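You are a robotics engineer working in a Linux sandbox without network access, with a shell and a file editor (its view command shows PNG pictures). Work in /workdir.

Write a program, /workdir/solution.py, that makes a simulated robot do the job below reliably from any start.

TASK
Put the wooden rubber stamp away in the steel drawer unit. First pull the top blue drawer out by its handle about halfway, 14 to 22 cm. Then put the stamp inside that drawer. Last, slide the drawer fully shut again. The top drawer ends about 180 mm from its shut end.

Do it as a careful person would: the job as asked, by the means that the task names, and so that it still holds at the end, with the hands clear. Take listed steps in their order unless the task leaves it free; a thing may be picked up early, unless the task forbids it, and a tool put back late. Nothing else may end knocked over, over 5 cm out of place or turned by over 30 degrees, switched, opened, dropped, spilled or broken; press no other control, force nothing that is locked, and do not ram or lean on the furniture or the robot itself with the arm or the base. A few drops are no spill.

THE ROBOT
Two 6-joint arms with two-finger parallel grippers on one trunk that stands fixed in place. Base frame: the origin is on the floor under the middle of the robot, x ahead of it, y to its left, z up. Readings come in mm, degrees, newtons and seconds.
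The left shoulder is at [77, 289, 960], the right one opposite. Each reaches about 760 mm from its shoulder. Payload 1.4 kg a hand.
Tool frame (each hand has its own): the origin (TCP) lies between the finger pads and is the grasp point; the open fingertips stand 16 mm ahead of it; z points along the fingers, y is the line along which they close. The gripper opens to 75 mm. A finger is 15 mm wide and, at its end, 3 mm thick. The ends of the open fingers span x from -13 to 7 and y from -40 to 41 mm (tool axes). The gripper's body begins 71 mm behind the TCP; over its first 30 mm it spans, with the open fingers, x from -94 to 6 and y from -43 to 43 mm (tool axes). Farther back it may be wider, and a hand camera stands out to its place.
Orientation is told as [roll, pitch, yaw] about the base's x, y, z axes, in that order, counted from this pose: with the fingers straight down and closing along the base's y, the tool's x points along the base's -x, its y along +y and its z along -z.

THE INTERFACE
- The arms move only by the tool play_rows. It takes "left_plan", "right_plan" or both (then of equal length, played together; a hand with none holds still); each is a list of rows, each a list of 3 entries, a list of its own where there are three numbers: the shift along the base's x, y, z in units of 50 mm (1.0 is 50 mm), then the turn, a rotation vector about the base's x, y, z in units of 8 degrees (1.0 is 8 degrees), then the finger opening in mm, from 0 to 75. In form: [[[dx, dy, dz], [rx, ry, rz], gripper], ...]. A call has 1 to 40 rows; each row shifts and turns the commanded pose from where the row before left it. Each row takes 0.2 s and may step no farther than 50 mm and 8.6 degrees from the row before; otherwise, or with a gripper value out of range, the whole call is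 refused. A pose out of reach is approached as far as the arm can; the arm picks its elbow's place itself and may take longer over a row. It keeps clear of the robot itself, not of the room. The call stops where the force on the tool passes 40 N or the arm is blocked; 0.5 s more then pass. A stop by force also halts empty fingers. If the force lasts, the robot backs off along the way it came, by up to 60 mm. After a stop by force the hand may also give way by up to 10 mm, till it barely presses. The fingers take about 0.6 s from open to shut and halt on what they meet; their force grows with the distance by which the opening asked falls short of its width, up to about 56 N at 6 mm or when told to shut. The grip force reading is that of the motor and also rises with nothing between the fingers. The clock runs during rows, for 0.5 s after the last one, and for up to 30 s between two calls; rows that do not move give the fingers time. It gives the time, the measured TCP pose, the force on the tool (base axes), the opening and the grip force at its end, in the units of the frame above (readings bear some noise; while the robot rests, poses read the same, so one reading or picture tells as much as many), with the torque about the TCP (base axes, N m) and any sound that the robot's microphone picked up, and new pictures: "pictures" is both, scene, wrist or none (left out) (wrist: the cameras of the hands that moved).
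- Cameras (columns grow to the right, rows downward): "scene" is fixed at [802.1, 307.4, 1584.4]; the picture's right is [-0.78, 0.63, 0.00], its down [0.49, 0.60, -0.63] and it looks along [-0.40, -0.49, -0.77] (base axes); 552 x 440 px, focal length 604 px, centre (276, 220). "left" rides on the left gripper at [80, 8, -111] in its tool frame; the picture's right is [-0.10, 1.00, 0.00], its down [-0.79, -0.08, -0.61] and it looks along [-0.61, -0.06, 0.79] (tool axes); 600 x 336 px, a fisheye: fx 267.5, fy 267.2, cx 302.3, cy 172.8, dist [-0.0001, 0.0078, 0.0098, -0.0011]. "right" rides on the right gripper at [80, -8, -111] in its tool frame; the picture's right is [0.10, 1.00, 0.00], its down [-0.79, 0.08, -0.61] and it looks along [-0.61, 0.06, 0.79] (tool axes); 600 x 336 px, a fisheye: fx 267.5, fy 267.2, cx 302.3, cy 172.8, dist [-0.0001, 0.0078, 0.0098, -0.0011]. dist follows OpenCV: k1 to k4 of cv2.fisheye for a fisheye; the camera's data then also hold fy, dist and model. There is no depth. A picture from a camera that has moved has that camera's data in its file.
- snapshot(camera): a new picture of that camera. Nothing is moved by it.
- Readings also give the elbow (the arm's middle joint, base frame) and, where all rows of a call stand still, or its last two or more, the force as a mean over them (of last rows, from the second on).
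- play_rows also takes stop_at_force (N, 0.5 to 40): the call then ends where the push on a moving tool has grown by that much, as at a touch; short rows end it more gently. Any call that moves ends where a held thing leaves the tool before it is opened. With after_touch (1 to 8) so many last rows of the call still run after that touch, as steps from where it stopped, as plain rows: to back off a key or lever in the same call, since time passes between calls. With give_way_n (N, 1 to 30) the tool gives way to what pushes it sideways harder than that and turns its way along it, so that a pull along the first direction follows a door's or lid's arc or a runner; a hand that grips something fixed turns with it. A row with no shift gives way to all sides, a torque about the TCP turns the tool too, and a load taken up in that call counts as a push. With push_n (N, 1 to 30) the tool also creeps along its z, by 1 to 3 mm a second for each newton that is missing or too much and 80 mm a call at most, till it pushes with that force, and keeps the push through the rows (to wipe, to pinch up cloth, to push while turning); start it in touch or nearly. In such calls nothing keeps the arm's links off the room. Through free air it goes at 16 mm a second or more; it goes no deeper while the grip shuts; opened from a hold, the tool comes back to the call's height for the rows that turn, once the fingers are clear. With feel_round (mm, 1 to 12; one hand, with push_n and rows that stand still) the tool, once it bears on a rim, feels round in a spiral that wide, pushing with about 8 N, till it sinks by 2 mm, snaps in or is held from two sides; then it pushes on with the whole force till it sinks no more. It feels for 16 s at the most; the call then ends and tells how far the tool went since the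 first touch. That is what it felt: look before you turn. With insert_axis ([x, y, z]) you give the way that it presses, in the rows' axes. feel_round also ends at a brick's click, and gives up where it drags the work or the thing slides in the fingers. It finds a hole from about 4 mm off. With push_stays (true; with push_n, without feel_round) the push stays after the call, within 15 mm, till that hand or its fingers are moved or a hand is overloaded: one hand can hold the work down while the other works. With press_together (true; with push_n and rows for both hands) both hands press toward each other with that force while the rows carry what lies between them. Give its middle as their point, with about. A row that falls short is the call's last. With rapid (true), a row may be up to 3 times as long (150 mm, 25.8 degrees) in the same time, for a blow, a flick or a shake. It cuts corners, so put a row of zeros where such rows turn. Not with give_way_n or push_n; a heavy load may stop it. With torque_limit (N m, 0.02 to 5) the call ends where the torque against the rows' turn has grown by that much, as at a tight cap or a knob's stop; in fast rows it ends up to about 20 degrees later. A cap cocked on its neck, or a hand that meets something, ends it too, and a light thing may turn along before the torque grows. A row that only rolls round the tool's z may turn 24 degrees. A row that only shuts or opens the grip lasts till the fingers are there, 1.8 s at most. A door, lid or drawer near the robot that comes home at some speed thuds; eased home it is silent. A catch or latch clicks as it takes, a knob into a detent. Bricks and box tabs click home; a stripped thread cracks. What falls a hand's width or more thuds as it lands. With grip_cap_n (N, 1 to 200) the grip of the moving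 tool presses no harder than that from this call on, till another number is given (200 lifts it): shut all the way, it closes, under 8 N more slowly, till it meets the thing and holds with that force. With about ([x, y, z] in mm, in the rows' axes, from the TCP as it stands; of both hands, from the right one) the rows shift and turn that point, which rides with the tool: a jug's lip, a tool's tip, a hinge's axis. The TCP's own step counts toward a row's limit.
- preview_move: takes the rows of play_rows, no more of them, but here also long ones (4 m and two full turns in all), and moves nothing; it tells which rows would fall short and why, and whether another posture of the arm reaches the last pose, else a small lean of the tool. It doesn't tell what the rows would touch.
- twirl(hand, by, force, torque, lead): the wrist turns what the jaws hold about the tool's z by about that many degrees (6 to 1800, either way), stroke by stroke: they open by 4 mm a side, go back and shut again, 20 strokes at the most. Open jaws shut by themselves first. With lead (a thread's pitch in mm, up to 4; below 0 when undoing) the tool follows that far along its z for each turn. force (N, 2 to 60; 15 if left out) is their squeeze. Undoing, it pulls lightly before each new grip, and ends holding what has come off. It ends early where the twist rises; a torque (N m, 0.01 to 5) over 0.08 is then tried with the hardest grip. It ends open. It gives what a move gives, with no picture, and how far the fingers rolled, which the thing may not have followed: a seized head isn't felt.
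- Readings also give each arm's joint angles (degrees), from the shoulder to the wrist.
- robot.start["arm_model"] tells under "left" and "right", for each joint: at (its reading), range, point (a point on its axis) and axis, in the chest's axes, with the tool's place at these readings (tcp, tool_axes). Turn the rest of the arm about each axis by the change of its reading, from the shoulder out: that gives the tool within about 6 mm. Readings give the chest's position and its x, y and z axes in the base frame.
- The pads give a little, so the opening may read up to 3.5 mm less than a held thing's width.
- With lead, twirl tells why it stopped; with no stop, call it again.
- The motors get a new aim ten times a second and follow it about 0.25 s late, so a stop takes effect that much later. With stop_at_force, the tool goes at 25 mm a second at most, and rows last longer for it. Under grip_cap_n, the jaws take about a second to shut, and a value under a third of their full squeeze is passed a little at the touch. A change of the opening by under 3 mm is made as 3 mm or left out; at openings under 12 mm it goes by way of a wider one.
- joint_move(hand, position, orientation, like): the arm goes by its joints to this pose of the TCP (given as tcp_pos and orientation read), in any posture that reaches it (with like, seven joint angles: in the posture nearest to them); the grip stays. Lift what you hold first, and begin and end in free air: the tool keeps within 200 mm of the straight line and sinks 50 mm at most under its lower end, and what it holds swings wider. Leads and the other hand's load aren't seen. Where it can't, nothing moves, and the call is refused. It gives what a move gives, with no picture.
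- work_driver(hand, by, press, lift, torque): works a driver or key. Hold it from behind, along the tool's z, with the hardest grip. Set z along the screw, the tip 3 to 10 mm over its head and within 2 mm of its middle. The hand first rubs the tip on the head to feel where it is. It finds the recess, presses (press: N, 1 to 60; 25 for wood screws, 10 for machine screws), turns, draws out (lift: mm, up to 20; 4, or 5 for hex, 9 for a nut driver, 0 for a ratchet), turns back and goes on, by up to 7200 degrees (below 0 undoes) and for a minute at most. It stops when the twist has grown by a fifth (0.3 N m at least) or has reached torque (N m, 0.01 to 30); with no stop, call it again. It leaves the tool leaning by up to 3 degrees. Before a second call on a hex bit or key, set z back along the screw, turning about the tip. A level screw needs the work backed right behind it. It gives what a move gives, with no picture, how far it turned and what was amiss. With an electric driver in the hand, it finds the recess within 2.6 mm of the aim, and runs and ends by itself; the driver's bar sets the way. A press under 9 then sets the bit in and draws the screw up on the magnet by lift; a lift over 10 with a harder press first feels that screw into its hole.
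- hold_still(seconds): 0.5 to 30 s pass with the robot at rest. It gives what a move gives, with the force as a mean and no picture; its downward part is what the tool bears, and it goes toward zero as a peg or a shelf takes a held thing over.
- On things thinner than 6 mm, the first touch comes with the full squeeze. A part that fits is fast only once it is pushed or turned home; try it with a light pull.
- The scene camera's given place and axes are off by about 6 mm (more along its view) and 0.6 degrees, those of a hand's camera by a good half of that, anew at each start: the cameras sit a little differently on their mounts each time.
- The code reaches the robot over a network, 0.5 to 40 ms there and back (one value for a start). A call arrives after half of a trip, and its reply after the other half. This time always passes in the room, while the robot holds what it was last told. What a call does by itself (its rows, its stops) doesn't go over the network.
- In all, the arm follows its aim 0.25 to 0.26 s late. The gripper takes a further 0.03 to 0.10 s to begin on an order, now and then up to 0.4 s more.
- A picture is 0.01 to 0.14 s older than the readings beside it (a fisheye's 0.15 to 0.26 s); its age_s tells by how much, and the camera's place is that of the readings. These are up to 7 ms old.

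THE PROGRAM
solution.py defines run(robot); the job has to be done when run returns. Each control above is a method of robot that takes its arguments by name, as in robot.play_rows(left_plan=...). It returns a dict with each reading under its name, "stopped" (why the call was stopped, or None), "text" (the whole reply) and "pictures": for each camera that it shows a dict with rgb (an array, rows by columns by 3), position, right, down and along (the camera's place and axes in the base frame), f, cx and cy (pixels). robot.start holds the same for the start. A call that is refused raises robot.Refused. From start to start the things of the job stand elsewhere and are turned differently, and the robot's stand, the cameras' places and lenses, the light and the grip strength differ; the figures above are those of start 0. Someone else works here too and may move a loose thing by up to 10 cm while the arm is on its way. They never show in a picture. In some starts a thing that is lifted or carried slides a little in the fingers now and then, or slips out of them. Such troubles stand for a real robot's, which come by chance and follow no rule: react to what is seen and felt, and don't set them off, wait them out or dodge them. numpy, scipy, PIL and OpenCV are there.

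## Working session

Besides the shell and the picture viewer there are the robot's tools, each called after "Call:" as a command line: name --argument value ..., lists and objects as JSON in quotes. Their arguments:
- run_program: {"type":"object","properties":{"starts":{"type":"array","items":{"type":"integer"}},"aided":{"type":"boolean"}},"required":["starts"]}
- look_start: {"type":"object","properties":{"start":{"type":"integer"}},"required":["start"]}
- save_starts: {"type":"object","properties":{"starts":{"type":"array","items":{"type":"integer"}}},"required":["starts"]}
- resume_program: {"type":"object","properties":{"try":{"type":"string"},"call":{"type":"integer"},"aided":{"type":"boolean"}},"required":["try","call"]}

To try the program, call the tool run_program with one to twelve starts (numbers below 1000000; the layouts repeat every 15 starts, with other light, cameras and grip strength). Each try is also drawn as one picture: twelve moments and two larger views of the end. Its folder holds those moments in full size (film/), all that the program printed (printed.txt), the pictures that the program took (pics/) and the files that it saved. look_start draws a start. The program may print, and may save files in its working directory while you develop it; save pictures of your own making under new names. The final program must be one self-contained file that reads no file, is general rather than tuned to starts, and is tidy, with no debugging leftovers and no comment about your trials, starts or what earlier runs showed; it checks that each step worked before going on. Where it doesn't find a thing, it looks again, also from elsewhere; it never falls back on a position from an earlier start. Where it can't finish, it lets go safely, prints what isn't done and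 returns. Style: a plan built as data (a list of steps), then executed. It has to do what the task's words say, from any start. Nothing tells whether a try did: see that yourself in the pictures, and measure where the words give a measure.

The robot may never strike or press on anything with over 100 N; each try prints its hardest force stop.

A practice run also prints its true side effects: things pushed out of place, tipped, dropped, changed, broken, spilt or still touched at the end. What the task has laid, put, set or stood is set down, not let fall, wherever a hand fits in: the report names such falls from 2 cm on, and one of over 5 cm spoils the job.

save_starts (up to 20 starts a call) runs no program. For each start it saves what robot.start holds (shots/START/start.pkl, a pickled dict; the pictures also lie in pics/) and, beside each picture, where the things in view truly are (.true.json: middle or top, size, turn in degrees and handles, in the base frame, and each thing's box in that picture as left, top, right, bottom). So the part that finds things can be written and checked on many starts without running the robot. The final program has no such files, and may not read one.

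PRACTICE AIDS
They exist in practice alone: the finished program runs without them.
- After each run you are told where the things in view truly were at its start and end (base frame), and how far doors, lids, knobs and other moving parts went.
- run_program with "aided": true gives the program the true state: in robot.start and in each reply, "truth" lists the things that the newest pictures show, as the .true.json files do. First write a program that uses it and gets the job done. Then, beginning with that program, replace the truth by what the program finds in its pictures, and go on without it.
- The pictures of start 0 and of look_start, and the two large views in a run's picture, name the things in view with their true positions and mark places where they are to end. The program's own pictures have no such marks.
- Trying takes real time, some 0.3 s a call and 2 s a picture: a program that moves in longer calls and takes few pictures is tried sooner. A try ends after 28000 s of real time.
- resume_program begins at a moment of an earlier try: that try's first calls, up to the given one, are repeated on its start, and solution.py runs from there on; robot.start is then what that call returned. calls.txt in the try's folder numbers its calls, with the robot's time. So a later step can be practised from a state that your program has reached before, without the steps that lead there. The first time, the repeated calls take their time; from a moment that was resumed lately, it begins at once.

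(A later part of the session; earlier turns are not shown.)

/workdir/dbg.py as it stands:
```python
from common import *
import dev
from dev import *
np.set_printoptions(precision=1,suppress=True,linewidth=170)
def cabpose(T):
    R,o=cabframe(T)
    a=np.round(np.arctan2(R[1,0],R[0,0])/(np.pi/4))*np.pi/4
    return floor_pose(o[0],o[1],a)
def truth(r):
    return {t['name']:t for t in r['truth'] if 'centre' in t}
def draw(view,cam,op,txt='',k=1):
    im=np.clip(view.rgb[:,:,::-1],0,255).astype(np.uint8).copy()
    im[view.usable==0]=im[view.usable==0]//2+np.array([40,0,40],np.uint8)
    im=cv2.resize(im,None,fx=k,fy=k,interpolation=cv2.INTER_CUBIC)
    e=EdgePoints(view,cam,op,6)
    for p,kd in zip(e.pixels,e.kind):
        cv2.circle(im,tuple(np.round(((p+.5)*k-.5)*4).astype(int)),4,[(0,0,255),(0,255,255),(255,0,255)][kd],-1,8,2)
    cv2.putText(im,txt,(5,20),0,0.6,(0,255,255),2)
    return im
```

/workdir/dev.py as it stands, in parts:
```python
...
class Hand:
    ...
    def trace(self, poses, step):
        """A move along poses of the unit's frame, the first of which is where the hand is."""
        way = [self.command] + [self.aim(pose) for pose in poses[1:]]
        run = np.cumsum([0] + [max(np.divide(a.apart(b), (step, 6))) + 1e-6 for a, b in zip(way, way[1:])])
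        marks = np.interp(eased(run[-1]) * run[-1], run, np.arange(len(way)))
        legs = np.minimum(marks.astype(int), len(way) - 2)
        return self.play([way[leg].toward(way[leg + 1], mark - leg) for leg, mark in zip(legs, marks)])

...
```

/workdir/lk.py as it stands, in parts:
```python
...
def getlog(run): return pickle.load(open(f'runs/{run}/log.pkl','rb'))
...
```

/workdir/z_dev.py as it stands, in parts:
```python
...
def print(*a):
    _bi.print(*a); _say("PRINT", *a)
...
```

View /workdir/runs/029_start0/film.png

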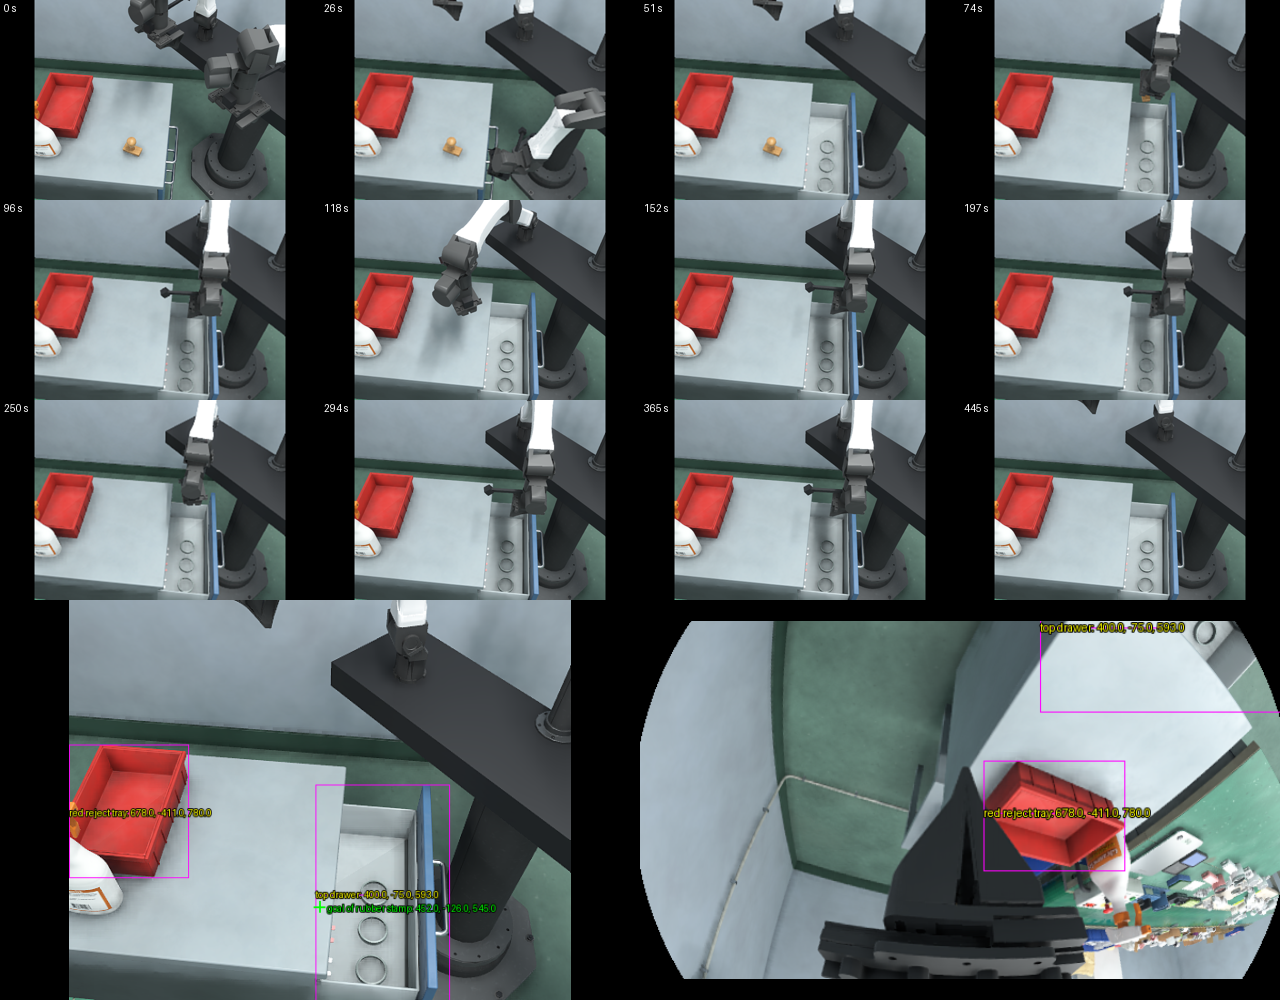

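```bash
cd /workdir && grep -n -A22 "plan_pick \['right', ('z', \[-0.2, 0.1" runs/029_start6/trace.txt | cut -c1-220; grep -n "PRINT" -B3 runs/029_start6/trace.txt | cut -c1-220 | head -12; cat lk.py | head -30; cat src/g_arm.py
```

```text
136:  plan_pick ['right', ('z', [-0.2, 0.1, -0.98], 'x', [-0.41, 0.9, 0.17])] 0.3s
137-  route 0.0s
138-95 l t152.0 at [  81.5 -361.3 1017.9] lag [-3.3 -0.5 -1. ] 0.5d F [-4.2 -1.6  2.9] w 0.0 op 162.1  
139-  route 0.0s
140-96 r t157.2 at [ 11.6 115.8 798.8] lag [-0.6  1.1  3.8] 0.8d F [2.6 3.8 1.8] w 49.9 op 162.1  
141-97 r t157.9 at [ 11.7 115.7 798.8] lag [-0.5  1.   3.8] 0.8d F [2.9 3.  0.7] w 49.9 op 162.1  
142-  LOOK 98 True n69 s0.82 m0.74 op 167.0 true 162.1 shift [-2.4 13.2 12. ] twist [ 1.7 -1.3 -2. ] 0.7s
143-  STAMP right (array([ 20.8, 133.6, 560.1]), 'on its side', True, 0.9, 1.0) true [ 19. 130. 561.] 0.6s
144-99 r t162.1 at [ 18.4 109.7 686.8] lag [-6.3 -2.6  6.3] 1.2d F [-0.3  1.8  3.1] w 49.9 op 162.3  
145-100 r t162.8 at [ 19.1 110.5 685.6] lag [-10.   -5.5   8.2] 2.3d F [0.9 5.3 4. ] w 49.9 op 162.3  
146-101 r t163.6 at [ 18.9 110.3 685.7] lag [-10.2  -5.7   8.3] 2.3d F [-1.1  3.   2.2] w 49.9 op 162.4  
147-  LOOK 102 True n81 s0.88 m0.82 op 167.0 true 162.4 shift [-6.  14.5 13.3] twist [ 2.  -1.1 -2.1] 0.5s
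148-  STAMP right (array([ 18.9, 133.7, 560.5]), 'on its side', True, 0.92, 1.0) true [ 19. 130. 561.] 0.2s
149-103 r t166.2 at [ 17.3 110.4 640.2] lag [-5.4  0.5  7.5] 0.9d F [-0.5  0.4  4.3] w 49.9 op 164.8  
150-104 r t166.9 at [ 17.5 110.3 640.2] lag [-5.2  0.4  7.5] 0.9d F [-0.1  1.4  4.7] w 49.9 op 164.8  
151-  LOOK 105 True n33 s0.84 m0.62 op 167.0 true 164.8 shift [-6.4 15.9 13.1] twist [ 1.8 -1.1 -1.9] 0.4s
152-  STAMP right (array([ 20.1, 134.3, 559.7]), 'on its side', True, 0.92, 1.0) true [ 22. 130. 561.] 0.2s
153-106 r t169.6 at [ 20.5 113.  632.2] lag [0. 0. 0.] 0.0d F [-0.8 -0.3  0.7] w 49.9 op 166.7 stopped in row 8 (right hand): the force on the tool passed its limit at 41 N (the readings are from after the stop); the com
154-PRINT put the stamp in the drawer: the right hand didn't get there (stopped in row 8 (right hand): the force on the tool passed its limit at 41 N (the readings are from after the stop); the commanded pose is now the 
155-107 r t170.3 at [ 20.  112.  632.3] lag [-0.5 -1.   0.1] 0.3d F [-0.3  1.   2. ] w 49.9 op 166.7  ['stops so far: 1, the hardest at 41 N']
156-108 r t173.5 at [ 20.4 111.  793.7] lag [  0.4  -1.  -11.3] 0.4d F [ 1.   2.  -2.6] w 49.9 op 166.7  ['stops so far: 1, the hardest at 41 N']
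157-109 r t174.2 at [ 20.3 110.9 793.7] lag [  0.3  -1.1 -11.3] 0.4d F [-0.4  0.2 -1.8] w 49.9 op 166.7  ['stops so far: 1, the hardest at 41 N']
158-  LOOK 110 True n45 s0.61 m0.67 op 167.0 true 166.7 shift [-2.1 14.8  9.3] twist [ 1.6 -0.4 -1.7] 0.8s
1:PRINT fault: slip_over
--
68-  STAMP right (array([-115.9,   92.6,  760.4]), 'on its side', False, 0.9, 1.0) true [-121.   91.  761.] 0.3s
69-50 r t85.0 at [-125.6   70.9  776.1] lag [ 4.9  2.1 17.9] 1.0d F [12.7  9.   8.2] w 66.0 op 162.1  
70-51 r t85.7 at [-126.    71.2  775.6] lag [ 5.2  1.7 25.1] 1.3d F [11.2  7.2 11.8] w 66.0 op 162.1  
71:PRINT put the stamp in the drawer: the right hand didn't get there (it fell short)
--
112-  FAULT slip_over
113-81 l t130.0 at [ 29.5  93.2 787.5] lag [-2.8 -2.2 -4.5] 0.7d F [-2.1  0.9 -1.1] w 0.0 op 162.1  
114-  LOOK 82 True n45 s0.61 m0.67 op 164.5 true 162.1 shift [ 1.8 -2.3  4.4] twist [ 1.7 -0.5  3.6] 1.1s
115:PRINT put the stamp in the drawer: the stamp slipped from the fingers
--
from dbg import *
import sys
def getlog(run): return pickle.load(open(f'runs/{run}/log.pkl','rb'))
def view_at(L,k):
    j=k
    while L[j][0]=='snapshot': j-=1
    return View({**L[j][2],'pictures':L[k][2]['pictures']},L[k][1]['camera'])
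def show(run,ks,wood=False):
    L,E=getlog(run);ims=[]
    for k in ks:
        v=view_at(L,k);e=[e for e in E if e[0]=='look' and e[1]==k]
        if e:
            e=e[0];cam=Pose(e[3],e[4]);im=draw(v,cam,e[5],f'{run} {k}')
            for s in E:
                if s[0]=='stamp' and s[1]==k and s[3] is not None:
                    for part in (KNOB,NECK,BLOCK,LABEL):
                        cv2.polylines(im,[cv2.convexHull(v.pixels(cam,Pose(*s[3])(part)).astype(np.int32))],True,(0,255,0),1)
        else: im=np.clip(v.rgb[:,:,::-1],0,255).astype(np.uint8)
        ims.append(im)
        if wood: ims.append(cv2.cvtColor((wood_share(v)*255).astype(np.uint8),cv2.COLOR_GRAY2BGR))
    return ims
if __name__=='__main__':
    ims=[]
    for a in sys.argv[1:]:
        run,ks=a.split(':');w=ks.endswith('w');ims+=show(run,map(int,ks.rstrip('w').split(',')),w)
    cv2.imwrite('t.png',mont(ims,2 if len(ims)<=8 else 3))
# ---------------------------------------------------------------- the arms

class Arm:
    """Closed-form kinematics. Angles: heading, shoulder, elbow, wrist pitch, wrist yaw, roll."""

    def __init__(self, start, hand):
        model = start["arm_model"][hand]
        chest = Pose(start["chest position"], np.array(start["chest axes"]).T)
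        base, shoulder, _, elbow, wrist, on_yaw, on_roll = chest(model["point"])
        tool = chest @ Pose(model["tcp"], np.array(model["tool_axes"]).T)
        yaw_axis = chest.R @ model["axis"][5]
        centre = on_roll + tool.R[:, 2] * ((on_yaw - on_roll) @ tool.R[:, 2])
        centre = on_yaw + yaw_axis * ((centre - on_yaw) @ yaw_axis)
        self.base = np.array([base[0], base[1], shoulder[2]])
        self.lead = np.linalg.norm((shoulder - base)[:2])
        self.upper, self.fore, self.neck = (np.linalg.norm(link) for link in
                                            (elbow - shoulder, wrist - elbow, centre - wrist))
        self.crank = np.radians(model["at"][3]) - np.arccos(unit(elbow - shoulder) @ unit(wrist - elbow))
        self.centre = tool.inverse()(centre)
        limits = np.radians(model["range"])[[0, 1, 3, 4, 5, 6]]
        limits[0] = np.radians((-140, 140))
        limits[2, 0] = self.crank
        limits[4] -= limits[4].mean()
        self.limits = limits

    def solve(self, places, axes):
        """Joint angles for tool poses, and the degrees left to the nearest joint limit (below 0: no reach)."""
        centre = places + axes @ self.centre - self.base
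        heading = np.arctan2(centre[..., 1], centre[..., 0])
        ahead, aside = self._plane(heading)
        x, z = axes[..., 0], axes[..., 2]
        pitch = np.arctan2((z * ahead).sum(-1), z[..., 2]) % (2 * np.pi)
        out = (centre * ahead).sum(-1) - self.lead - self.neck * np.sin(pitch)
        up = centre[..., 2] - self.neck * np.cos(pitch)
        cosine = (out ** 2 + up ** 2 - self.upper ** 2 - self.fore ** 2) / (2 * self.upper * self.fore)
        bend = np.arccos(np.clip(cosine, -1, 1))
        shoulder = np.arctan2(out, up) - np.arctan2(self.fore * np.sin(bend), self.upper + self.fore * np.cos(bend))
        elbow = bend + self.crank
        crest = self._along(ahead, pitch - np.pi / 2)
        angles = np.stack([heading, shoulder, elbow, pitch - shoulder - elbow,
                           np.arcsin(np.clip((z * aside).sum(-1), -1, 1)),
                           np.arctan2(-(x * np.cross(z, crest)).sum(-1), -(x * crest).sum(-1))], -1)
        return angles, np.where(cosine < 1, self.slack(angles), -90 * cosine)

    def slack(self, angles):
        room = np.degrees(np.minimum(angles - self.limits[:, 0], self.limits[:, 1] - angles))
        return (room * (1, 1, 0.5, 1, 1, 1)).min(-1)

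    @staticmethod
    def _plane(heading):
        ahead = np.stack([np.cos(heading), np.sin(heading), 0 * heading], -1)
        return ahead, np.cross(EZ, ahead)

    @staticmethod
    def _along(ahead, angle):
        return np.sin(angle)[..., None] * ahead + np.cos(angle)[..., None] * EZ

    def forward(self, angles):
        """The tool's places and axes, and the arm's links as spheres (centres, radii)."""
        heading, shoulder, elbow, wrist, yaw, roll = np.moveaxis(angles, -1, 0)
        ahead, aside = self._plane(heading)
        at_shoulder = self.base + self.lead * ahead
        at_elbow = at_shoulder + self.upper * self._along(ahead, shoulder)
        at_wrist = at_elbow + self.fore * self._along(ahead, shoulder + elbow - self.crank)
        pitch = shoulder + elbow + wrist
        neck, crest = self._along(ahead, pitch), self._along(ahead, pitch - np.pi / 2)
        centre = at_wrist + self.neck * neck
        z = np.cos(yaw)[..., None] * neck + np.sin(yaw)[..., None] * aside
        x = -np.cos(roll)[..., None] * crest - np.sin(roll)[..., None] * np.cross(z, crest)
        axes = np.stack([x, np.cross(z, x), z], -1)
        forearm = at_elbow + 60 * self._along(ahead, shoulder + elbow - np.pi / 2)
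        links = [(at_shoulder + share * (at_elbow - at_shoulder), 28) for share in (0.45, 0.7)]
        links += [(forearm + share * (at_wrist - forearm), 28) for share in (0.2, 0.4, 0.6, 0.8)]
        links += [(at_elbow, 42), (forearm, 40), (at_wrist, 38)]
        links += [(at_wrist + side * aside + out * ahead, 14) for side in (-24, 24) for out in (-20, 20)]
        links += [(centre + crest * out, 31) for out in (45, 66)]
        links += [(centre + 84 * crest + down * neck + side * aside, 14)
                  for down, side in ((0, -20), (17, -11), (17, 11), (0, 20))]
        links += [(centre + z * down, 30) for down in (-22, 0, 25, 50, 68)]
        return (centre - axes @ self.centre, axes,
                np.stack([link[0] for link in links], -2), np.array([link[1] for link in links], float))


def gripper_spheres(width, held=None):
    """The gripper, its camera and a held stamp as spheres in the tool frame (centres, radii)."""
    parts = [(90, 0, -116, 19), (60, 0, -116, 7), (30, 0, -116, 7)]
    for side in (1, -1):
        parts += [(x, side * (width / 2 + 18), -62, 8) for x in (3, -28, -56, -84)]
        parts += [(-30, side * (width / 2 + 8), -35, 7), (-3, side * (width / 2 + 2), 0, 7)]
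        parts += [(x, side * 36, z, 7) for x in (0, -44, -87) for z in (-78, -94)]
    if held is not None:
        parts += [(*held((x, 0, -48)), 15) for x in (-19, 0, 19)]
    parts = np.array(parts, float)
    return parts[:, :3], parts[:, 3]


def row(start, end, width):
    """The row of play_rows that leads from one pose to another."""
    return [((end.p - start.p) / 50).tolist(), (np.degrees(turn_between(start.R, end.R)) / 8).tolist(), width]


def eased(rows):
    """Shares of a way, one for each row, that begin and end gently; `rows` is its length at full speed."""
    ramp = [speed for speed in (0.35, 0.7) if rows > 2 * speed + 0.5]
    speeds = np.array(ramp + [1.0] * max(int(np.ceil(rows - 2 * sum(ramp))), 0 if ramp else 1) + ramp[::-1])
    return np.cumsum(speeds) / speeds.sum()
```

```bash
cd /workdir && sed -n 36,116p runs/029_start6/trace.txt | grep -v route | cut -c1-200
```

```text
28 l t51.9 at [ 88.5 -88.9 836.1] lag [ 1.5 -2.3 -3.9] 1.1d F [-0.3  0.7 -1.5] w 34.3 op 162.1  
29 l t52.7 at [ 88.4 -88.8 836.1] lag [ 1.4 -2.2 -3.9] 1.0d F [ 0.5  0.6 -1.5] w 34.3 op 162.1  
  LOOK 30 True n111 s0.81 m0.65 op 164.9 true 162.1 shift [ 9.3  0.4 -2.4] twist [2.4 4.4 3.3] 1.0s
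  STAMP scene (array([-102.8,  121.2,  783.7]), 'standing', False, 0.89, 0.99) true [-104.  120.  784.] 0.4s
  plan_pick ['right', ('z', [-0.28, 0.16, -0.95], 'x', [0.85, 0.49, -0.17])] 1.0s
32 l t59.0 at [  82.4 -362.1 1011.2] lag [-2.  -0.7 -5.3] 1.0d F [-2.3 -1.1  0.7] w 34.3 op 162.1  
33 r t63.4 at [-79.4 112.1 876.3] lag [1.1 0.3 3.8] 0.6d F [10.   9.2 -1.4] w 66.0 op 162.1  
34 r t64.1 at [-79.9 111.7 876.5] lag [ 0.6 -0.1  4. ] 0.7d F [ 5.6  5.1 -1.2] w 66.0 op 162.1  
  LOOK 35 True n73 s0.72 m0.00 op 164.9 true 162.1 shift [ 6.2  6.8 11.2] twist [ 1.7 -1.2 -2.2] 0.8s
  STAMP right (array([-105.5,  120.5,  783.1]), 'standing', False, 0.94, 1.0) true [-104.  120.  784.] 0.5s
36 r t67.2 at [-94.4 116.8 836.7] lag [ 3.2 -0.8  6. ] 0.5d F [8.2 6.  0.5] w 66.0 op 162.1  
37 r t67.9 at [-94.4 116.8 836.8] lag [ 3.2 -0.8  6.1] 0.5d F [7.4 4.4 0.2] w 66.0 op 162.1  
  LOOK 38 True n59 s0.66 m0.00 op 164.9 true 162.1 shift [11.1  6.   9.9] twist [ 1.5 -1.6 -2. ] 0.6s
  STAMP right (array([-101.4,  121.5,  782.5]), 'standing', False, 0.95, 1.0) true [-104.  120.  784.] 0.5s
39 r t71.0 at [-97.3 123.1 799.7] lag [-3.  -7.7 16.6] 2.2d F [-6.  -8.7  4.5] w 66.0 op 162.1  
40 r t71.8 at [-95.5 125.2 791.3] lag [-1.2 -5.7  8.2] 1.5d F [2.6 0.8 0.7] w 66.0 op 162.1  
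  LOOK 41 True n58 s0.65 m0.00 op 164.9 true 162.1 shift [8.1 5.8 9.6] twist [ 1.4 -1.4 -2.1] 0.6s
  FOLLOW [-106.5  118.1  780.6] ov 0.70 in tool [-13.3  12.4 -18. ] tilt 18.9 true [-113.  103.  781.] 0.1s
42 r t74.5 at [-98.2 125.1 855.9] lag [ 0.3 -0.  -4.1] 0.5d F [ 1.8  3.8 -0.5] w 66.0 op 162.1  
  STAMP scene (array([-111.4,   94.6,  760.5]), 'on its side', False, 0.8, 0.87) true [-121.   91.  761.] 0.5s
  plan_pick ['right', ('z', [-0.44, -0.27, -0.86], 'x', [0.58, 0.64, -0.5])] 0.5s
44 r t78.0 at [-91.8  92.2 818.9] lag [ 1.1  0.7 -7.2] 1.0d F [-4.8 -4.5 -1.2] w 66.0 op 162.1  
45 r t78.8 at [-91.5  92.3 819.4] lag [ 1.4  0.8 -6.7] 0.9d F [-4.  -3.6 -0.8] w 66.0 op 162.1  
  LOOK 46 True n55 s0.62 m0.49 op 164.9 true 162.1 shift [ 8.6 10.5  4.2] twist [ 1.6 -2.3 -2.2] 1.0s
  STAMP right (array([-115.3,   93.3,  760.6]), 'on its side', False, 0.91, 1.0) true [-121.   91.  761.] 0.3s
47 r t81.8 at [-114.2   80.9  789.6] lag [0.4 0.6 3.2] 0.0d F [6.3 4.1 0.5] w 66.0 op 162.1  
48 r t82.6 at [-114.2   80.9  789.7] lag [0.4 0.6 3.3] 0.1d F [5.4 3.5 0.9] w 66.0 op 162.1  
  LOOK 49 True n32 s0.61 m0.51 op 164.9 true 162.1 shift [ 7.8 10.9  3.8] twist [ 1.6 -2.3 -2. ] 0.5s
  STAMP right (array([-115.9,   92.6,  760.4]), 'on its side', False, 0.9, 1.0) true [-121.   91.  761.] 0.3s
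50 r t85.0 at [-125.6   70.9  776.1] lag [ 4.9  2.1 17.9] 1.0d F [12.7  9.   8.2] w 66.0 op 162.1  
51 r t85.7 at [-126.    71.2  775.6] lag [ 5.2  1.7 25.1] 1.3d F [11.2  7.2 11.8] w 66.0 op 162.1  
PRINT put the stamp in the drawer: the right hand didn't get there (it fell short)
52 r t87.2 at [-127.1   70.3  778.1] lag [-1.1 -0.9  2.5] 0.4d F [1.2 1.  1. ] w 66.0 op 162.1  
53 r t89.4 at [-125.7   72.8  846.5] lag [  1.4   2.5 -13.5] 1.6d F [-0.7 -0.7 -2.5] w 66.0 op 162.1  
54 r t90.2 at [-125.8   72.8  846.5] lag [  1.3   2.5 -13.5] 1.5d F [-0.9 -0.1 -2.3] w 66.0 op 162.1  
  LOOK 55 True n41 s0.67 m0.41 op 164.9 true 162.1 shift [ 8.1 11.9  3.4] twist [ 1.5 -2.3 -2. ] 0.5s
  STAMP right (array([-112. ,   96.9,  761.8]), 'on its side', False, 0.94, 0.96) true [-121.   91.  761.] 0.3s
  plan_view ['right', (array([ 89.7,  86.6, 840. ]), 'z', [0.0, 0.0, -1.0], 'x', [0.5, 0.87, 0.0])] 0.0s
56 r t93.3 at [ 87.4  86.4 834.5] lag [-2.3 -0.2 -5.5] 0.4d F [-4.2 -5.  -0.7] w 66.0 op 162.1  
57 r t94.0 at [ 87.4  86.4 834.4] lag [-2.3 -0.2 -5.6] 0.4d F [-3.9 -4.5 -1.1] w 66.0 op 162.1  
  LOOK 58 True n106 s0.71 m0.53 op 164.5 true 162.1 shift [ 7.2 12.9  8.1] twist [ 2.   3.  -1.9] 1.0s
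  STAMP scene (array([-111.3,   95. ,  760.9]), 'on its side', False, 0.83, 1.0) true [-121.   91.  761.] 0.6s
  plan_pick ['left', ('z', [0.06, 0.51, -0.86], 'x', [-0.33, -0.8, -0.5])] 0.5s
60 r t100.6 at [  81.6  540.8 1024.5] lag [-3.4  0.6 -2.4] 0.4d F [-1.4 -0.3 -0.3] w 66.0 op 162.1  
61 l t106.0 at [-138.    20.5  831.6] lag [-3.9 -5.7  5.1] 0.7d F [ 4.4 -1.7  0.3] w 34.3 op 162.1  
62 l t107.1 at [-138.4   21.4  828.2] lag [-4.3 -4.9  1.7] 0.7d F [ 0.4 -0.5  0.4] w 66.2 op 162.1  
63 l t107.9 at [-138.4   21.5  828.2] lag [-4.3 -4.8  1.7] 0.7d F [ 0.1 -0.6 -0.2] w 66.2 op 162.1  
  LOOK 64 True n36 s0.57 m0.80 op 164.5 true 162.1 shift [ 5.8 -1.3 -1.3] twist [ 1.4 -0.7  4.1] 0.8s
  STAMP left (array([-108.2,  101.2,  760.8]), 'on its side', False, 0.93, 1.0) true [-121.   91.  761.] 0.4s
65 l t110.9 at [-128.    52.3  787.1] lag [-1.1 -3.1 -6.8] 0.8d F [-9.6  2.4 -1.6] w 66.2 op 162.1  
66 l t111.6 at [-130.1   53.6  794.6] lag [-1.3 -2.9 -7.1] 0.6d F [-13.5   5.6  -1.6] w 66.2 op 162.1  
67 l t112.4 at [-129.8   53.5  794.5] lag [-1.  -3.  -7.2] 0.7d F [-7.6  2.7 -0.5] w 66.2 op 162.1  
  LOOK 68 True n32 s0.57 m0.88 op 164.5 true 162.1 shift [ 5.9 -1.5 -0.6] twist [ 1.6 -0.9  4. ] 0.5s
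  STAMP left (array([-108.3,   98.4,  761.9]), 'on its side', False, 0.92, 1.0) true [-121.   91.  761.] 0.3s
69 l t115.0 at [-130.3   67.8  764.6] lag [-2.8 -4.2  8.5] 0.3d F [ 7.2 -5.7  2.1] w 66.2 op 162.1  
70 l t115.7 at [-130.3   67.8  764.7] lag [-2.8 -4.2  8.6] 0.3d F [ 6.1 -3.5  2.6] w 66.2 op 162.1  
  LOOK 71 True n21 s0.49 m0.91 op 164.5 true 162.1 shift [ 5.8 -1.4  0.4] twist [ 1.8 -0.8  4.1] 0.5s
  FOLLOW [-108.6   95.9  762.8] ov 0.95 in tool [-1.  -3.1  3.1] tilt 87.7 true [-121.   91.  761.] 0.0s
72 l t117.1 at [-130.2   68.3  766.4] lag [-3.6 -2.6  1. ] 0.8d F [-10.1   3.3   0.6] w 66.2 op 162.1  
73 l t117.8 at [-130.6   64.1  766.6] lag [ 1.8  3.  -0.7] 0.7d F [ 8.5 -2.9  0.9] w 66.2 op 162.1  
74 l t118.8 at [-129.8   66.3  766. ] lag [-6.6 -0.5 10.9] 1.3d F [ 2.  -2.1  3.1] w 66.2 op 162.1  
75 l t120.8 at [-129.7   66.4  766. ] lag [-6.5 -0.4 10.9] 1.2d F [-0.1  0.1  2.2] w 29.4 op 162.1  
76 l t122.6 at [-129.4   66.1  789.3] lag [  2.1  -5.2 -15.6] 1.7d F [ 1.   0.1 -1.8] w 29.4 op 162.1  
77 l t123.3 at [-129.5   66.2  789.4] lag [  2.   -5.1 -15.5] 1.7d F [ 0.1 -1.7 -2.7] w 29.4 op 162.1  
  LOOK 78 True n32 s0.56 m0.92 op 164.5 true 162.1 shift [ 6.4 -2.6 -0.6] twist [ 1.7 -0.8  4.1] 0.7s
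  FOLLOW [-108.5   93.1  786.4] ov 0.98 in tool [-0.9 -1.2  2.6] tilt 87.9 true [-121.   91.  783.] 0.0s
  plan_set_down [(array([ 32.3,  95.5, 562.9]), 'z', [-0.21, 0.47, -0.86], 'x', [0.11, -0.86, -0.5]), 0.41, 0.76] 0.0s
  plan_carry 30 0.0s
79 l t127.2 at [ 31.   91.1 785.1] lag [-1.3 -4.3 -6.9] 1.5d F [-5.6  2.8 -2.6] w 29.4 op 162.1  
  FAULT slip_over
81 l t130.0 at [ 29.5  93.2 787.5] lag [-2.8 -2.2 -4.5] 0.7d F [-2.1  0.9 -1.1] w 0.0 op 162.1  
  LOOK 82 True n45 s0.61 m0.67 op 164.5 true 162.1 shift [ 1.8 -2.3  4.4] twist [ 1.7 -0.5  3.6] 1.1s
PRINT put the stamp in the drawer: the stamp slipped from the fingers
83 l t132.0 at [ 24.2  92.  792.2] lag [-0.7 -1.5 -0.3] 0.3d F [ 2.2 -0.4  1.2] w 0.0 op 162.1  
```

View /workdir/runs/029_start6/film.png

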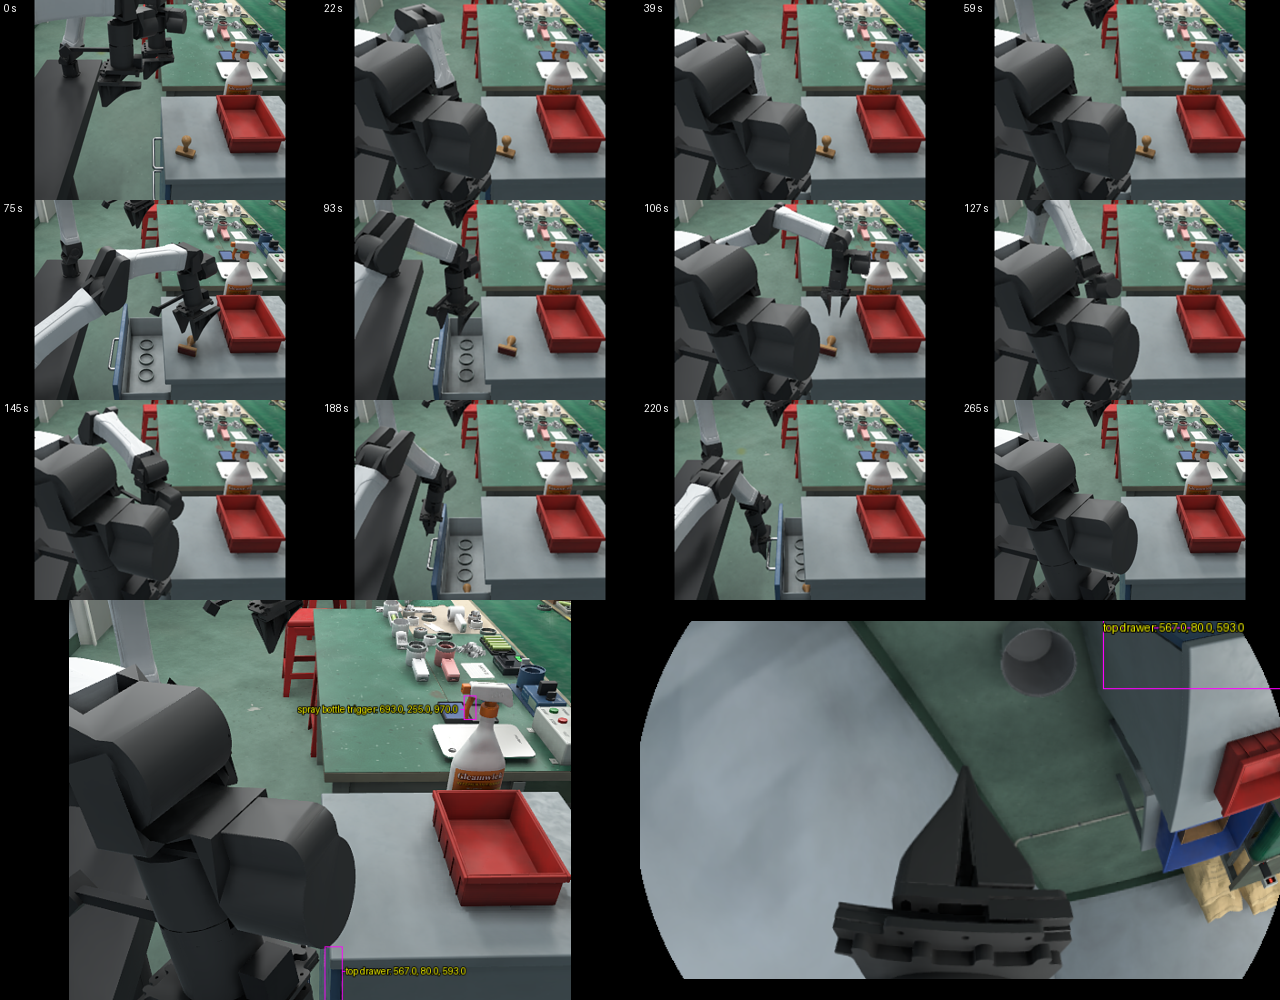

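```bash
cd /workdir && cat > q44.py <<'E'
import re,glob,numpy as np
rows=[]
pat=re.compile(r'^(\d+) ([lr]) t([\d.]+) at \[([^\]]*)\] lag \[([^\]]*)\] ([\d.]+)d F \[([^\]]*)\] w ([\d.]+)')
for f in sorted(glob.glob('runs/0[12][0-9]_start*/trace.txt')):
    if int(f[5:8])<22: continue
    prev=None;phase=''
    for l in open(f):
        if l.startswith('  plan_'): phase=l.split()[0]
        m=pat.match(l)
        if not m:
            if 'LOOK' in l: prev=None
            continue
        a=np.array(m[4].split(),float);lag=np.array(m[5].split(),float);t=float(m[3])
        if prev and prev[0]==m[2] and np.linalg.norm((a-lag)-(prev[1]-prev[2]))<.5 and t-prev[3]<1.0:
            rows.append((np.linalg.norm(a-prev[1]),f[5:-10],int(m[1]),phase,(a-prev[1]).round(1).tolist(),prev[2].tolist(),a.tolist()))
        prev=(m[2],a,lag,t)
d=np.array([r[0] for r in rows]);print(len(d),np.percentile(d,[50,80,90,95,99]))
for r in sorted(rows,key=lambda r:-r[0])[:40]: print(round(r[0],1),*r[1:])
E
python q44.py
```

```text
1472 [0.14142136 0.33166248 0.58309519 0.91104336 1.66219678]
8.8 029_start6 40 plan_pick [1.8, 2.1, -8.4] [-3.0, -7.7, 16.6] [-95.5, 125.2, 791.3]
2.6 022_start300036 48 plan_pick [0.7, 1.1, -2.3] [-1.7, -2.3, 4.1] [-103.0, 124.5, 794.4]
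2.6 025_start560016 83 plan_push [0.7, 1.2, -2.2] [-3.4, -1.7, 8.4] [123.5, -0.5, 699.8]
2.6 026_start690002 41 plan_pick [-0.7, 0.9, 2.3] [4.0, -4.4, -15.4] [-292.8, -15.3, 828.0]
2.6 024_start420006 88 plan_push [2.0, 1.6, 0.0] [4.5, 0.4, -7.5] [50.4, 0.4, 659.2]
2.3 028_start15 118 plan_pick [-0.1, -1.1, 2.0] [-1.3, 0.8, 0.2] [-97.6, -172.0, 862.2]
2.1 028_start28 52 plan_pick [-0.9, -1.1, 1.6] [1.1, 1.6, -4.6] [-188.9, 30.6, 857.0]
2.1 022_start300028 47 plan_pick [1.1, 0.4, -1.7] [-1.0, 0.6, 2.2] [-179.7, 44.7, 836.4]
2.0 026_start670012 22 plan_view [-1.6, 0.2, 1.2] [5.3, -1.3, -8.7] [68.7, 97.4, 832.5]
1.9 028_start15 30 plan_pick [0.4, -1.9, 0.1] [-1.2, 3.5, 3.3] [-143.7, -100.3, 834.6]
1.9 026_start630013 44 plan_pick [-0.8, -0.2, 1.7] [0.7, -3.2, 3.1] [-185.4, 31.4, 797.8]
1.8 028_start15 210 plan_pick [-0.3, -0.3, 1.8] [-1.7, 0.9, -1.8] [-100.3, -168.6, 860.0]
1.8 026_start680000 68 plan_push [1.1, 1.3, -0.5] [-1.2, -3.0, 2.0] [210.6, -36.7, 753.9]
1.7 028_start27 9 plan_pull [-1.7, 0.4, -0.1] [0.3, -1.0, 4.6] [41.5, -31.6, 671.0]
1.7 029_start0 58 plan_view [0.0, 1.4, -0.9] [-0.5, -0.4, -3.1] [46.0, 1.0, 836.0]
1.7 026_start700009 28 plan_pick [0.4, 0.8, -1.4] [0.3, -3.1, 4.5] [-109.7, -45.5, 835.1]
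1.6 028_start27 120 plan_push [-0.1, -0.8, 1.4] [4.2, 4.5, -4.9] [44.9, -35.8, 664.6]
1.6 028_start28 60 plan_pick [-1.1, 0.6, 1.0] [0.8, -2.8, 3.6] [-91.3, 6.1, 823.7]
1.6 026_start670012 27 plan_pick [-0.7, -1.3, 0.6] [0.4, 3.6, 2.1] [-119.6, 73.9, 877.9]
1.5 025_start540006 45 plan_pick [-1.0, -0.3, 1.1] [3.3, 1.2, -8.6] [-104.4, 126.1, 798.5]
1.5 029_start2 92 plan_view [0.7, -0.6, -1.2] [-1.0, 2.0, 4.9] [48.0, 1.4, 843.7]
1.5 026_start600006 57 plan_carry [1.1, 0.9, -0.4] [-3.6, 0.4, 3.4] [38.7, 128.5, 681.1]
1.5 028_start18 38 plan_pick [-0.8, -0.2, 1.2] [3.9, 1.4, -8.9] [-245.9, 169.2, 830.3]
1.4 028_start22 22 plan_view [-0.9, 0.2, 1.1] [2.8, -3.8, -6.9] [67.0, 94.9, 834.2]
1.3 026_start630013 76 plan_push [-0.5, 1.0, -0.7] [0.0, -1.8, 4.7] [189.3, 5.0, 772.1]
1.3 029_start4 6 plan_pull [0.2, 0.9, -0.9] [-3.2, -2.5, 5.5] [46.8, -1.6, 681.4]
1.3 025_start410016 66 plan_carry [-1.0, 0.4, 0.7] [2.5, -4.1, -8.6] [11.9, 143.6, 684.4]
1.3 024_start440011 29 plan_view [-0.3, 0.2, 1.2] [2.3, -2.1, -4.0] [124.4, -131.8, 837.2]
1.2 029_start2 172 plan_view [-0.5, 0.1, -1.1] [3.1, -0.5, 2.9] [-214.0, -143.1, 881.8]
1.2 025_start410016 46 plan_pick [0.9, 0.7, -0.4] [-4.6, 1.3, 4.3] [-99.4, 122.4, 796.3]
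1.2 027_start9 32 plan_pick [-0.3, -0.4, 1.1] [0.4, 3.3, -8.8] [-282.9, 83.0, 839.6]
1.2 029_start2 111 plan_view [-1.1, -0.4, -0.3] [2.8, 1.3, 3.9] [-115.9, -40.9, 883.6]
1.2 027_start3 53 plan_pick [0.9, -0.7, -0.4] [-2.2, -1.0, 4.7] [-241.7, 165.9, 837.7]
1.2 022_start300066 39 plan_pick [-0.3, 1.0, -0.6] [-1.5, -3.2, 8.1] [-106.5, 121.8, 802.3]
1.2 024_start510014 9 plan_pull [0.5, 0.6, -0.9] [-1.8, -2.5, 5.7] [50.0, -45.9, 675.3]
1.2 027_start3 22 plan_view [0.4, 1.0, -0.5] [-1.8, -2.1, 3.3] [63.7, 97.4, 842.8]
1.2 026_start610006 29 plan_view [-1.0, 0.1, 0.6] [4.9, -0.7, -6.2] [102.0, -87.2, 834.4]
1.2 029_start2 124 plan_view [-0.1, -0.6, -1.0] [-1.1, 4.1, 5.0] [74.0, -144.2, 844.0]
1.2 026_start700009 61 plan_push [-0.6, 0.6, -0.8] [4.9, -2.5, 6.7] [226.3, -36.0, 685.5]
1.2 024_start470005 31 plan_pick [0.2, 0.9, -0.7] [-0.1, -2.5, 5.0] [-59.6, 95.4, 838.3]
```

```bash
cd /workdir && OMP_NUM_THREADS=1 python lk.py 029_start6:35,38,41,55
```

```text
(no output)
```

View /workdir/t.png

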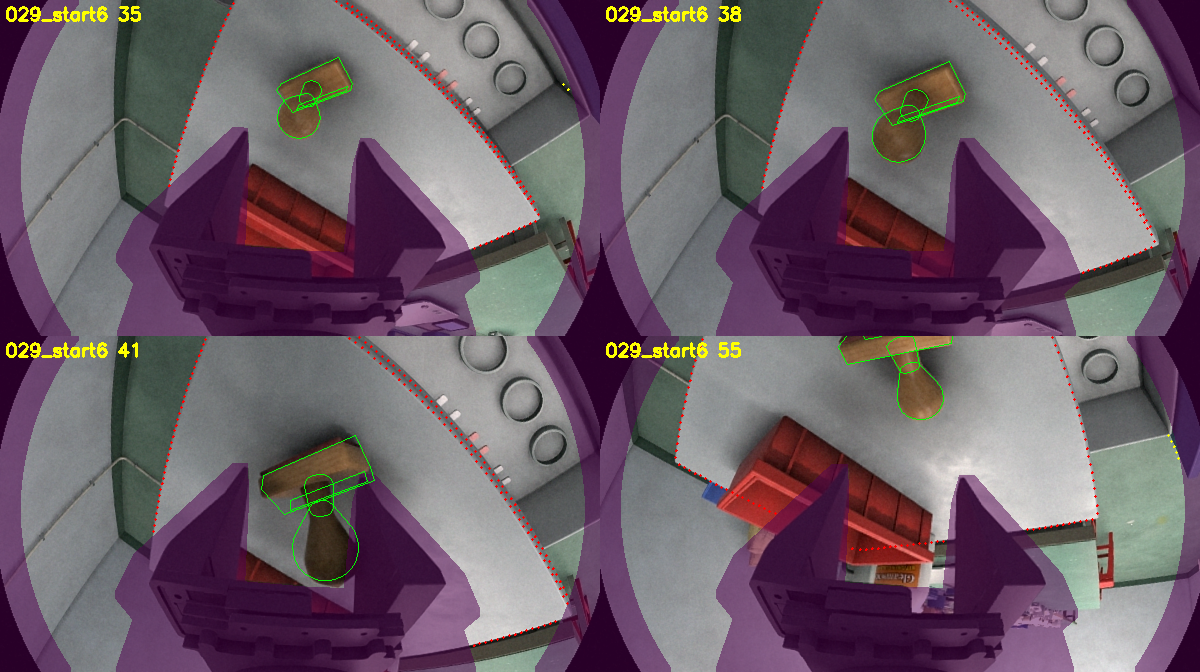

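```bash
cd /workdir && cat > q45.py <<'E'
from lk import *
L,E=getlog('029_start6')
np.set_printoptions(precision=1,suppress=True,linewidth=170)
for k in range(33,43):
    n,a,r=L[k]
    if n!='play_rows': continue
    rows=a['right_plan']
    print(k,len(rows),'sum',50*np.sum([x[0] for x in rows],0),8*np.sum([x[1] for x in rows],0),'q',r['right_joint angles'],'tcp',r['right_tcp_pos'],r['right_orientation'],'F',r['right_force'],r['right_torque'],[t.get('centre') for t in r.get('truth',[]) if 'stamp' in t['name']])
    print('   ',[l for l in r['text'].split('\n') if l and not l.startswith(('left_','right_','chest','clock'))])
E
python q45.py
```

```text
33 19 sum [ 159.5  420.9 -159.3] [-12.8   2.8  58.7] q [38.4, 56.3, 0.0, 48.3, 65.0, 104.8, 6.8] tcp [468.7, -24.1, 863.3] [-13.5, -12.1, 31.7] F [-10.0, -9.2, -1.4] [0.07, 0.0, 0.0] [[491.0, -40.0, 784.0]]
    ["right joints allow a turn about the tool's z of: [110.0, -130.0]"]
34 1 sum [0. 0. 0.] [0. 0. 0.] q [38.4, 56.4, 0.0, 48.0, 65.1, 104.8, 6.8] tcp [469.2, -23.7, 863.5] [-13.5, -12.2, 31.6] F [-5.6, -5.1, -1.2] [0.05, 0.03, 0.07] [[491.0, -40.0, 784.0]]
    ["right joints allow a turn about the tool's z of: [110.0, -130.0]"]
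36 6 sum [ 20.8  -3.9 -40. ] [-1.1 -1.1  0.1] q [37.4, 61.8, 0.0, 46.7, 60.6, 106.3, 5.3] tcp [487.4, -26.9, 825.5] [-15.2, -12.4, 32.2] F [-8.2, -6.0, 0.5] [0.02, 0.06, -0.01] [[491.0, -40.0, 784.0]]
    ["right joints allow a turn about the tool's z of: [110.0, -120.0]"]
37 1 sum [0. 0. 0.] [0. 0. 0.] q [37.4, 61.7, 0.0, 46.7, 60.6, 106.3, 5.3] tcp [487.4, -26.9, 825.6] [-15.2, -12.4, 32.2] F [-7.4, -4.4, 0.2] [0.02, 0.06, -0.03] [[491.0, -40.0, 784.0]]
    ["right joints allow a turn about the tool's z of: [110.0, -120.0]"]
39 6 sum [  1.6 -14.1 -46.3] [-1.6  1.8 -0.2] q [36.3, 64.9, 0.0, 48.8, 55.5, 106.0, 4.0] tcp [495.2, -34.0, 789.8] [-15.3, -11.9, 32.4] F [6.0, 8.7, 4.5] [0.04, 0.16, 0.0] [[493.0, -35.0, 785.0]]
    ["right joints allow a turn about the tool's z of: [110.0, -120.0]"]
40 1 sum [0. 0. 0.] [0. 0. 0.] q [36.3, 65.6, 0.0, 49.3, 55.0, 106.2, 4.0] tcp [493.4, -36.1, 781.4] [-15.5, -11.2, 32.3] F [-2.6, -0.8, 0.7] [0.05, 0.01, 0.04] [[500.0, -23.0, 781.0]]
    ["right joints allow a turn about the tool's z of: [110.0, -120.0]"]
42 7 sum [ 1.2  5.7 77.2] [ 1.1 -0.9  0.2] q [36.3, 64.0, 0.0, 37.8, 68.6, 106.1, 3.8] tcp [493.1, -36.1, 846.3] [-15.5, -10.7, 32.5] F [-1.8, -3.8, -0.5] [0.07, 0.03, 0.0] [[508.0, -11.0, 761.0]]
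    ["right joints allow a turn about the tool's z of: [110.0, -120.0]"]
```

```bash
cd /workdir && cat src/b_view.py; ls shots | wc -l; ls shots | tr '\n' ' '; cat off.py dbg.py | head -60
```

```text
# ---------------------------------------------------------------- pictures

def sample(image, pixels):
    """Bilinear values of an image at pixels of any shape (..., 2)."""
    flat = pixels.reshape(-1, 2).astype(np.float32)
    count = len(flat)
    padded = np.zeros((-(-max(count, 1) // 512) * 512, 2), np.float32)
    padded[:count] = flat
    values = cv2.remap(image, padded.reshape(-1, 512, 2), None, cv2.INTER_LINEAR)
    return values.reshape(len(padded), -1)[:count].reshape(pixels.shape[:-1] + image.shape[2:])


def hand_outline(width):
    """Convex parts of the gripper, as corners in the tool frame."""
    section = [(7, 0, 17), (-13, 0, 17), (7, 4, 17), (-13, 4, 17), (10, 0, -70), (10, 26, -70), (10, 26, -54),
               (-92, 0, -70), (-92, 0, -54), (-92, 26, -70), (-92, 26, -54)]
    fingers = [np.array([(x, side * (width / 2 + y), z) for x, y, z in section]) for side in (1, -1)]
    rails = [np.array(list(itertools.product((-94, 10), (y, y + 25), (-60, -125)))) for y in range(-50, 50, 25)]
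    return fingers + rails


class View:
    """A picture with its lens, its colour maps and the pixels that show the room."""

    def __init__(self, reading, camera):
        picture = reading["pictures"][camera]
        self.name = camera
        self.focal = np.array([picture["f"], picture.get("fy", picture["f"])])
        self.centre = np.array([picture["cx"], picture["cy"]])
        self.dist = picture["dist"] if picture.get("model") == "fisheye" else None
        axes = np.array([picture["right"], picture["down"], picture["along"]], float).T
        self.camera = Pose(picture["position"], Rotation.from_matrix(axes).as_matrix())
        self.rgb = self._balanced(np.asarray(picture["rgb"], np.float32))
        self.usable = np.ones(self.rgb.shape[:2], np.uint8)
        self.pixel_grid = np.dstack(np.indices(self.usable.shape)[::-1])
        self.tool = self.mount = None
        if camera in HANDS:
            self.tool = tool_pose(reading, camera)
            self.mount = self.tool.inverse() @ self.camera
            self._mask_hand(reading[camera + "_width"])
        self.usable[behind_platform(self.camera.p, self.rays(self.pixel_grid) @ self.camera.R.T)] = 0
        red, green, blue = cv2.split(np.log(cv2.GaussianBlur(self.rgb, (0, 0), 0.7) + 8))
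        self.light = np.log(self.rgb.mean(2) + 8)
        self.blue_red, self.blue_green, self.green_red = blue - red, blue - green, green - red

    @staticmethod
    def _balanced(rgb):
        """The picture without the colour cast of its bright, nearly grey parts."""
        pixels = rgb[::3, ::3].reshape(-1, 3)
        grey = pixels[(pixels.min(1) > 80) & (pixels.max(1) < 250) & (pixels.min(1) > 0.82 * pixels.max(1))]
        if len(grey) < 300:
            return rgb
        grey = grey[grey.sum(1) >= np.percentile(grey.sum(1), 60)]
        cast = np.median(grey / grey.mean(1, keepdims=True), 0)
        return rgb / cast.astype(np.float32)

    def _mask_hand(self, width):
        to_camera = self.mount.inverse()
        for corners in hand_outline(width):
            pixels = self.project(to_camera(corners))
            cv2.fillConvexPoly(self.usable, cv2.convexHull(np.round(pixels).astype(np.int32)), 0)
        self.usable[np.linalg.norm(self.pixel_grid - self.centre, axis=-1) > 1.07 * self.focal[0]] = 0
        self.usable = cv2.erode(self.usable, np.ones((9, 9), np.uint8))

    def _stretch(self, angle):
        return 1 + sum(k * angle ** (2 * n + 2) for n, k in enumerate(self.dist))

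    def project(self, points):
        """Pixels of points given in the camera's axes."""
        if self.dist is None:
            return self.centre + self.focal * points[..., :2] / np.maximum(points[..., 2:], 1e-3)
        radius = np.hypot(points[..., 0], points[..., 1]) + 1e-9
        angle = np.minimum(np.arctan2(radius, points[..., 2]), 1.6)
        return self.centre + self.focal * points[..., :2] * (angle * self._stretch(angle) / radius)[..., None]

    def rays(self, pixels):
        """Unit rays, in the camera's axes, through pixels."""
        flat = (np.asarray(pixels, float) - self.centre) / self.focal
        if self.dist is None:
            return unit(np.concatenate([flat, np.ones_like(flat[..., :1])], -1))
        radius = np.linalg.norm(flat, axis=-1, keepdims=True) + 1e-9
        angle = radius
        for _ in range(4):
            angle = radius / self._stretch(angle)
        return np.concatenate([flat / radius * np.sin(angle), np.cos(angle)], -1)

    def pixels(self, camera, points):
        """Pixels of points given in the frame in which the camera has the pose `camera`."""
        return self.project((points - camera.p) @ camera.R)

    def shows(self, pixels):
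        return sample(self.usable, pixels) > 0


20
0 1 10 11 12 13 14 15 16 17 18 19 2 3 4 5 6 7 8 9 from dbg import *
import os,time,copy
class FakeRobot:
    class Refused(Exception): pass
    def __init__(s,start): s.start=start
    def snapshot(s,camera): return s.start
_fu=dev.find_unit
def cell_for(i):
    s,T=load(i);c=Cell(FakeRobot(s));f=f'cache/{i}.pkl';os.makedirs('cache',exist_ok=True)
    def fu(views):
        if not os.path.exists(f):
            r=_fu(views);pickle.dump(((r[0].p,r[0].R),[(v.name,k.p,k.R,w) for v,k,w in r[1]]),open(f,'wb'))
        a,b=pickle.load(open(f,'rb'));V={v.name:v for v in views}
        return Pose(*a),[(V[n],Pose(p,R),w) for n,p,R,w in b]
    dev.find_unit=fu;dev.find_stamp=find_stamp;survey(c);return c,T
from common import *
import dev
from dev import *
np.set_printoptions(precision=1,suppress=True,linewidth=170)
def cabpose(T):
    R,o=cabframe(T)
    a=np.round(np.arctan2(R[1,0],R[0,0])/(np.pi/4))*np.pi/4
    return floor_pose(o[0],o[1],a)
def truth(r):
    return {t['name']:t for t in r['truth'] if 'centre' in t}
def draw(view,cam,op,txt='',k=1):
    im=np.clip(view.rgb[:,:,::-1],0,255).astype(np.uint8).copy()
    im[view.usable==0]=im[view.usable==0]//2+np.array([40,0,40],np.uint8)
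    im=cv2.resize(im,None,fx=k,fy=k,interpolation=cv2.INTER_CUBIC)
    e=EdgePoints(view,cam,op,6)
    for p,kd in zip(e.pixels,e.kind):
        cv2.circle(im,tuple(np.round(((p+.5)*k-.5)*4).astype(int)),4,[(0,0,255),(0,255,255),(255,0,255)][kd],-1,8,2)
    cv2.putText(im,txt,(5,20),0,0.6,(0,255,255),2)
    return im
```

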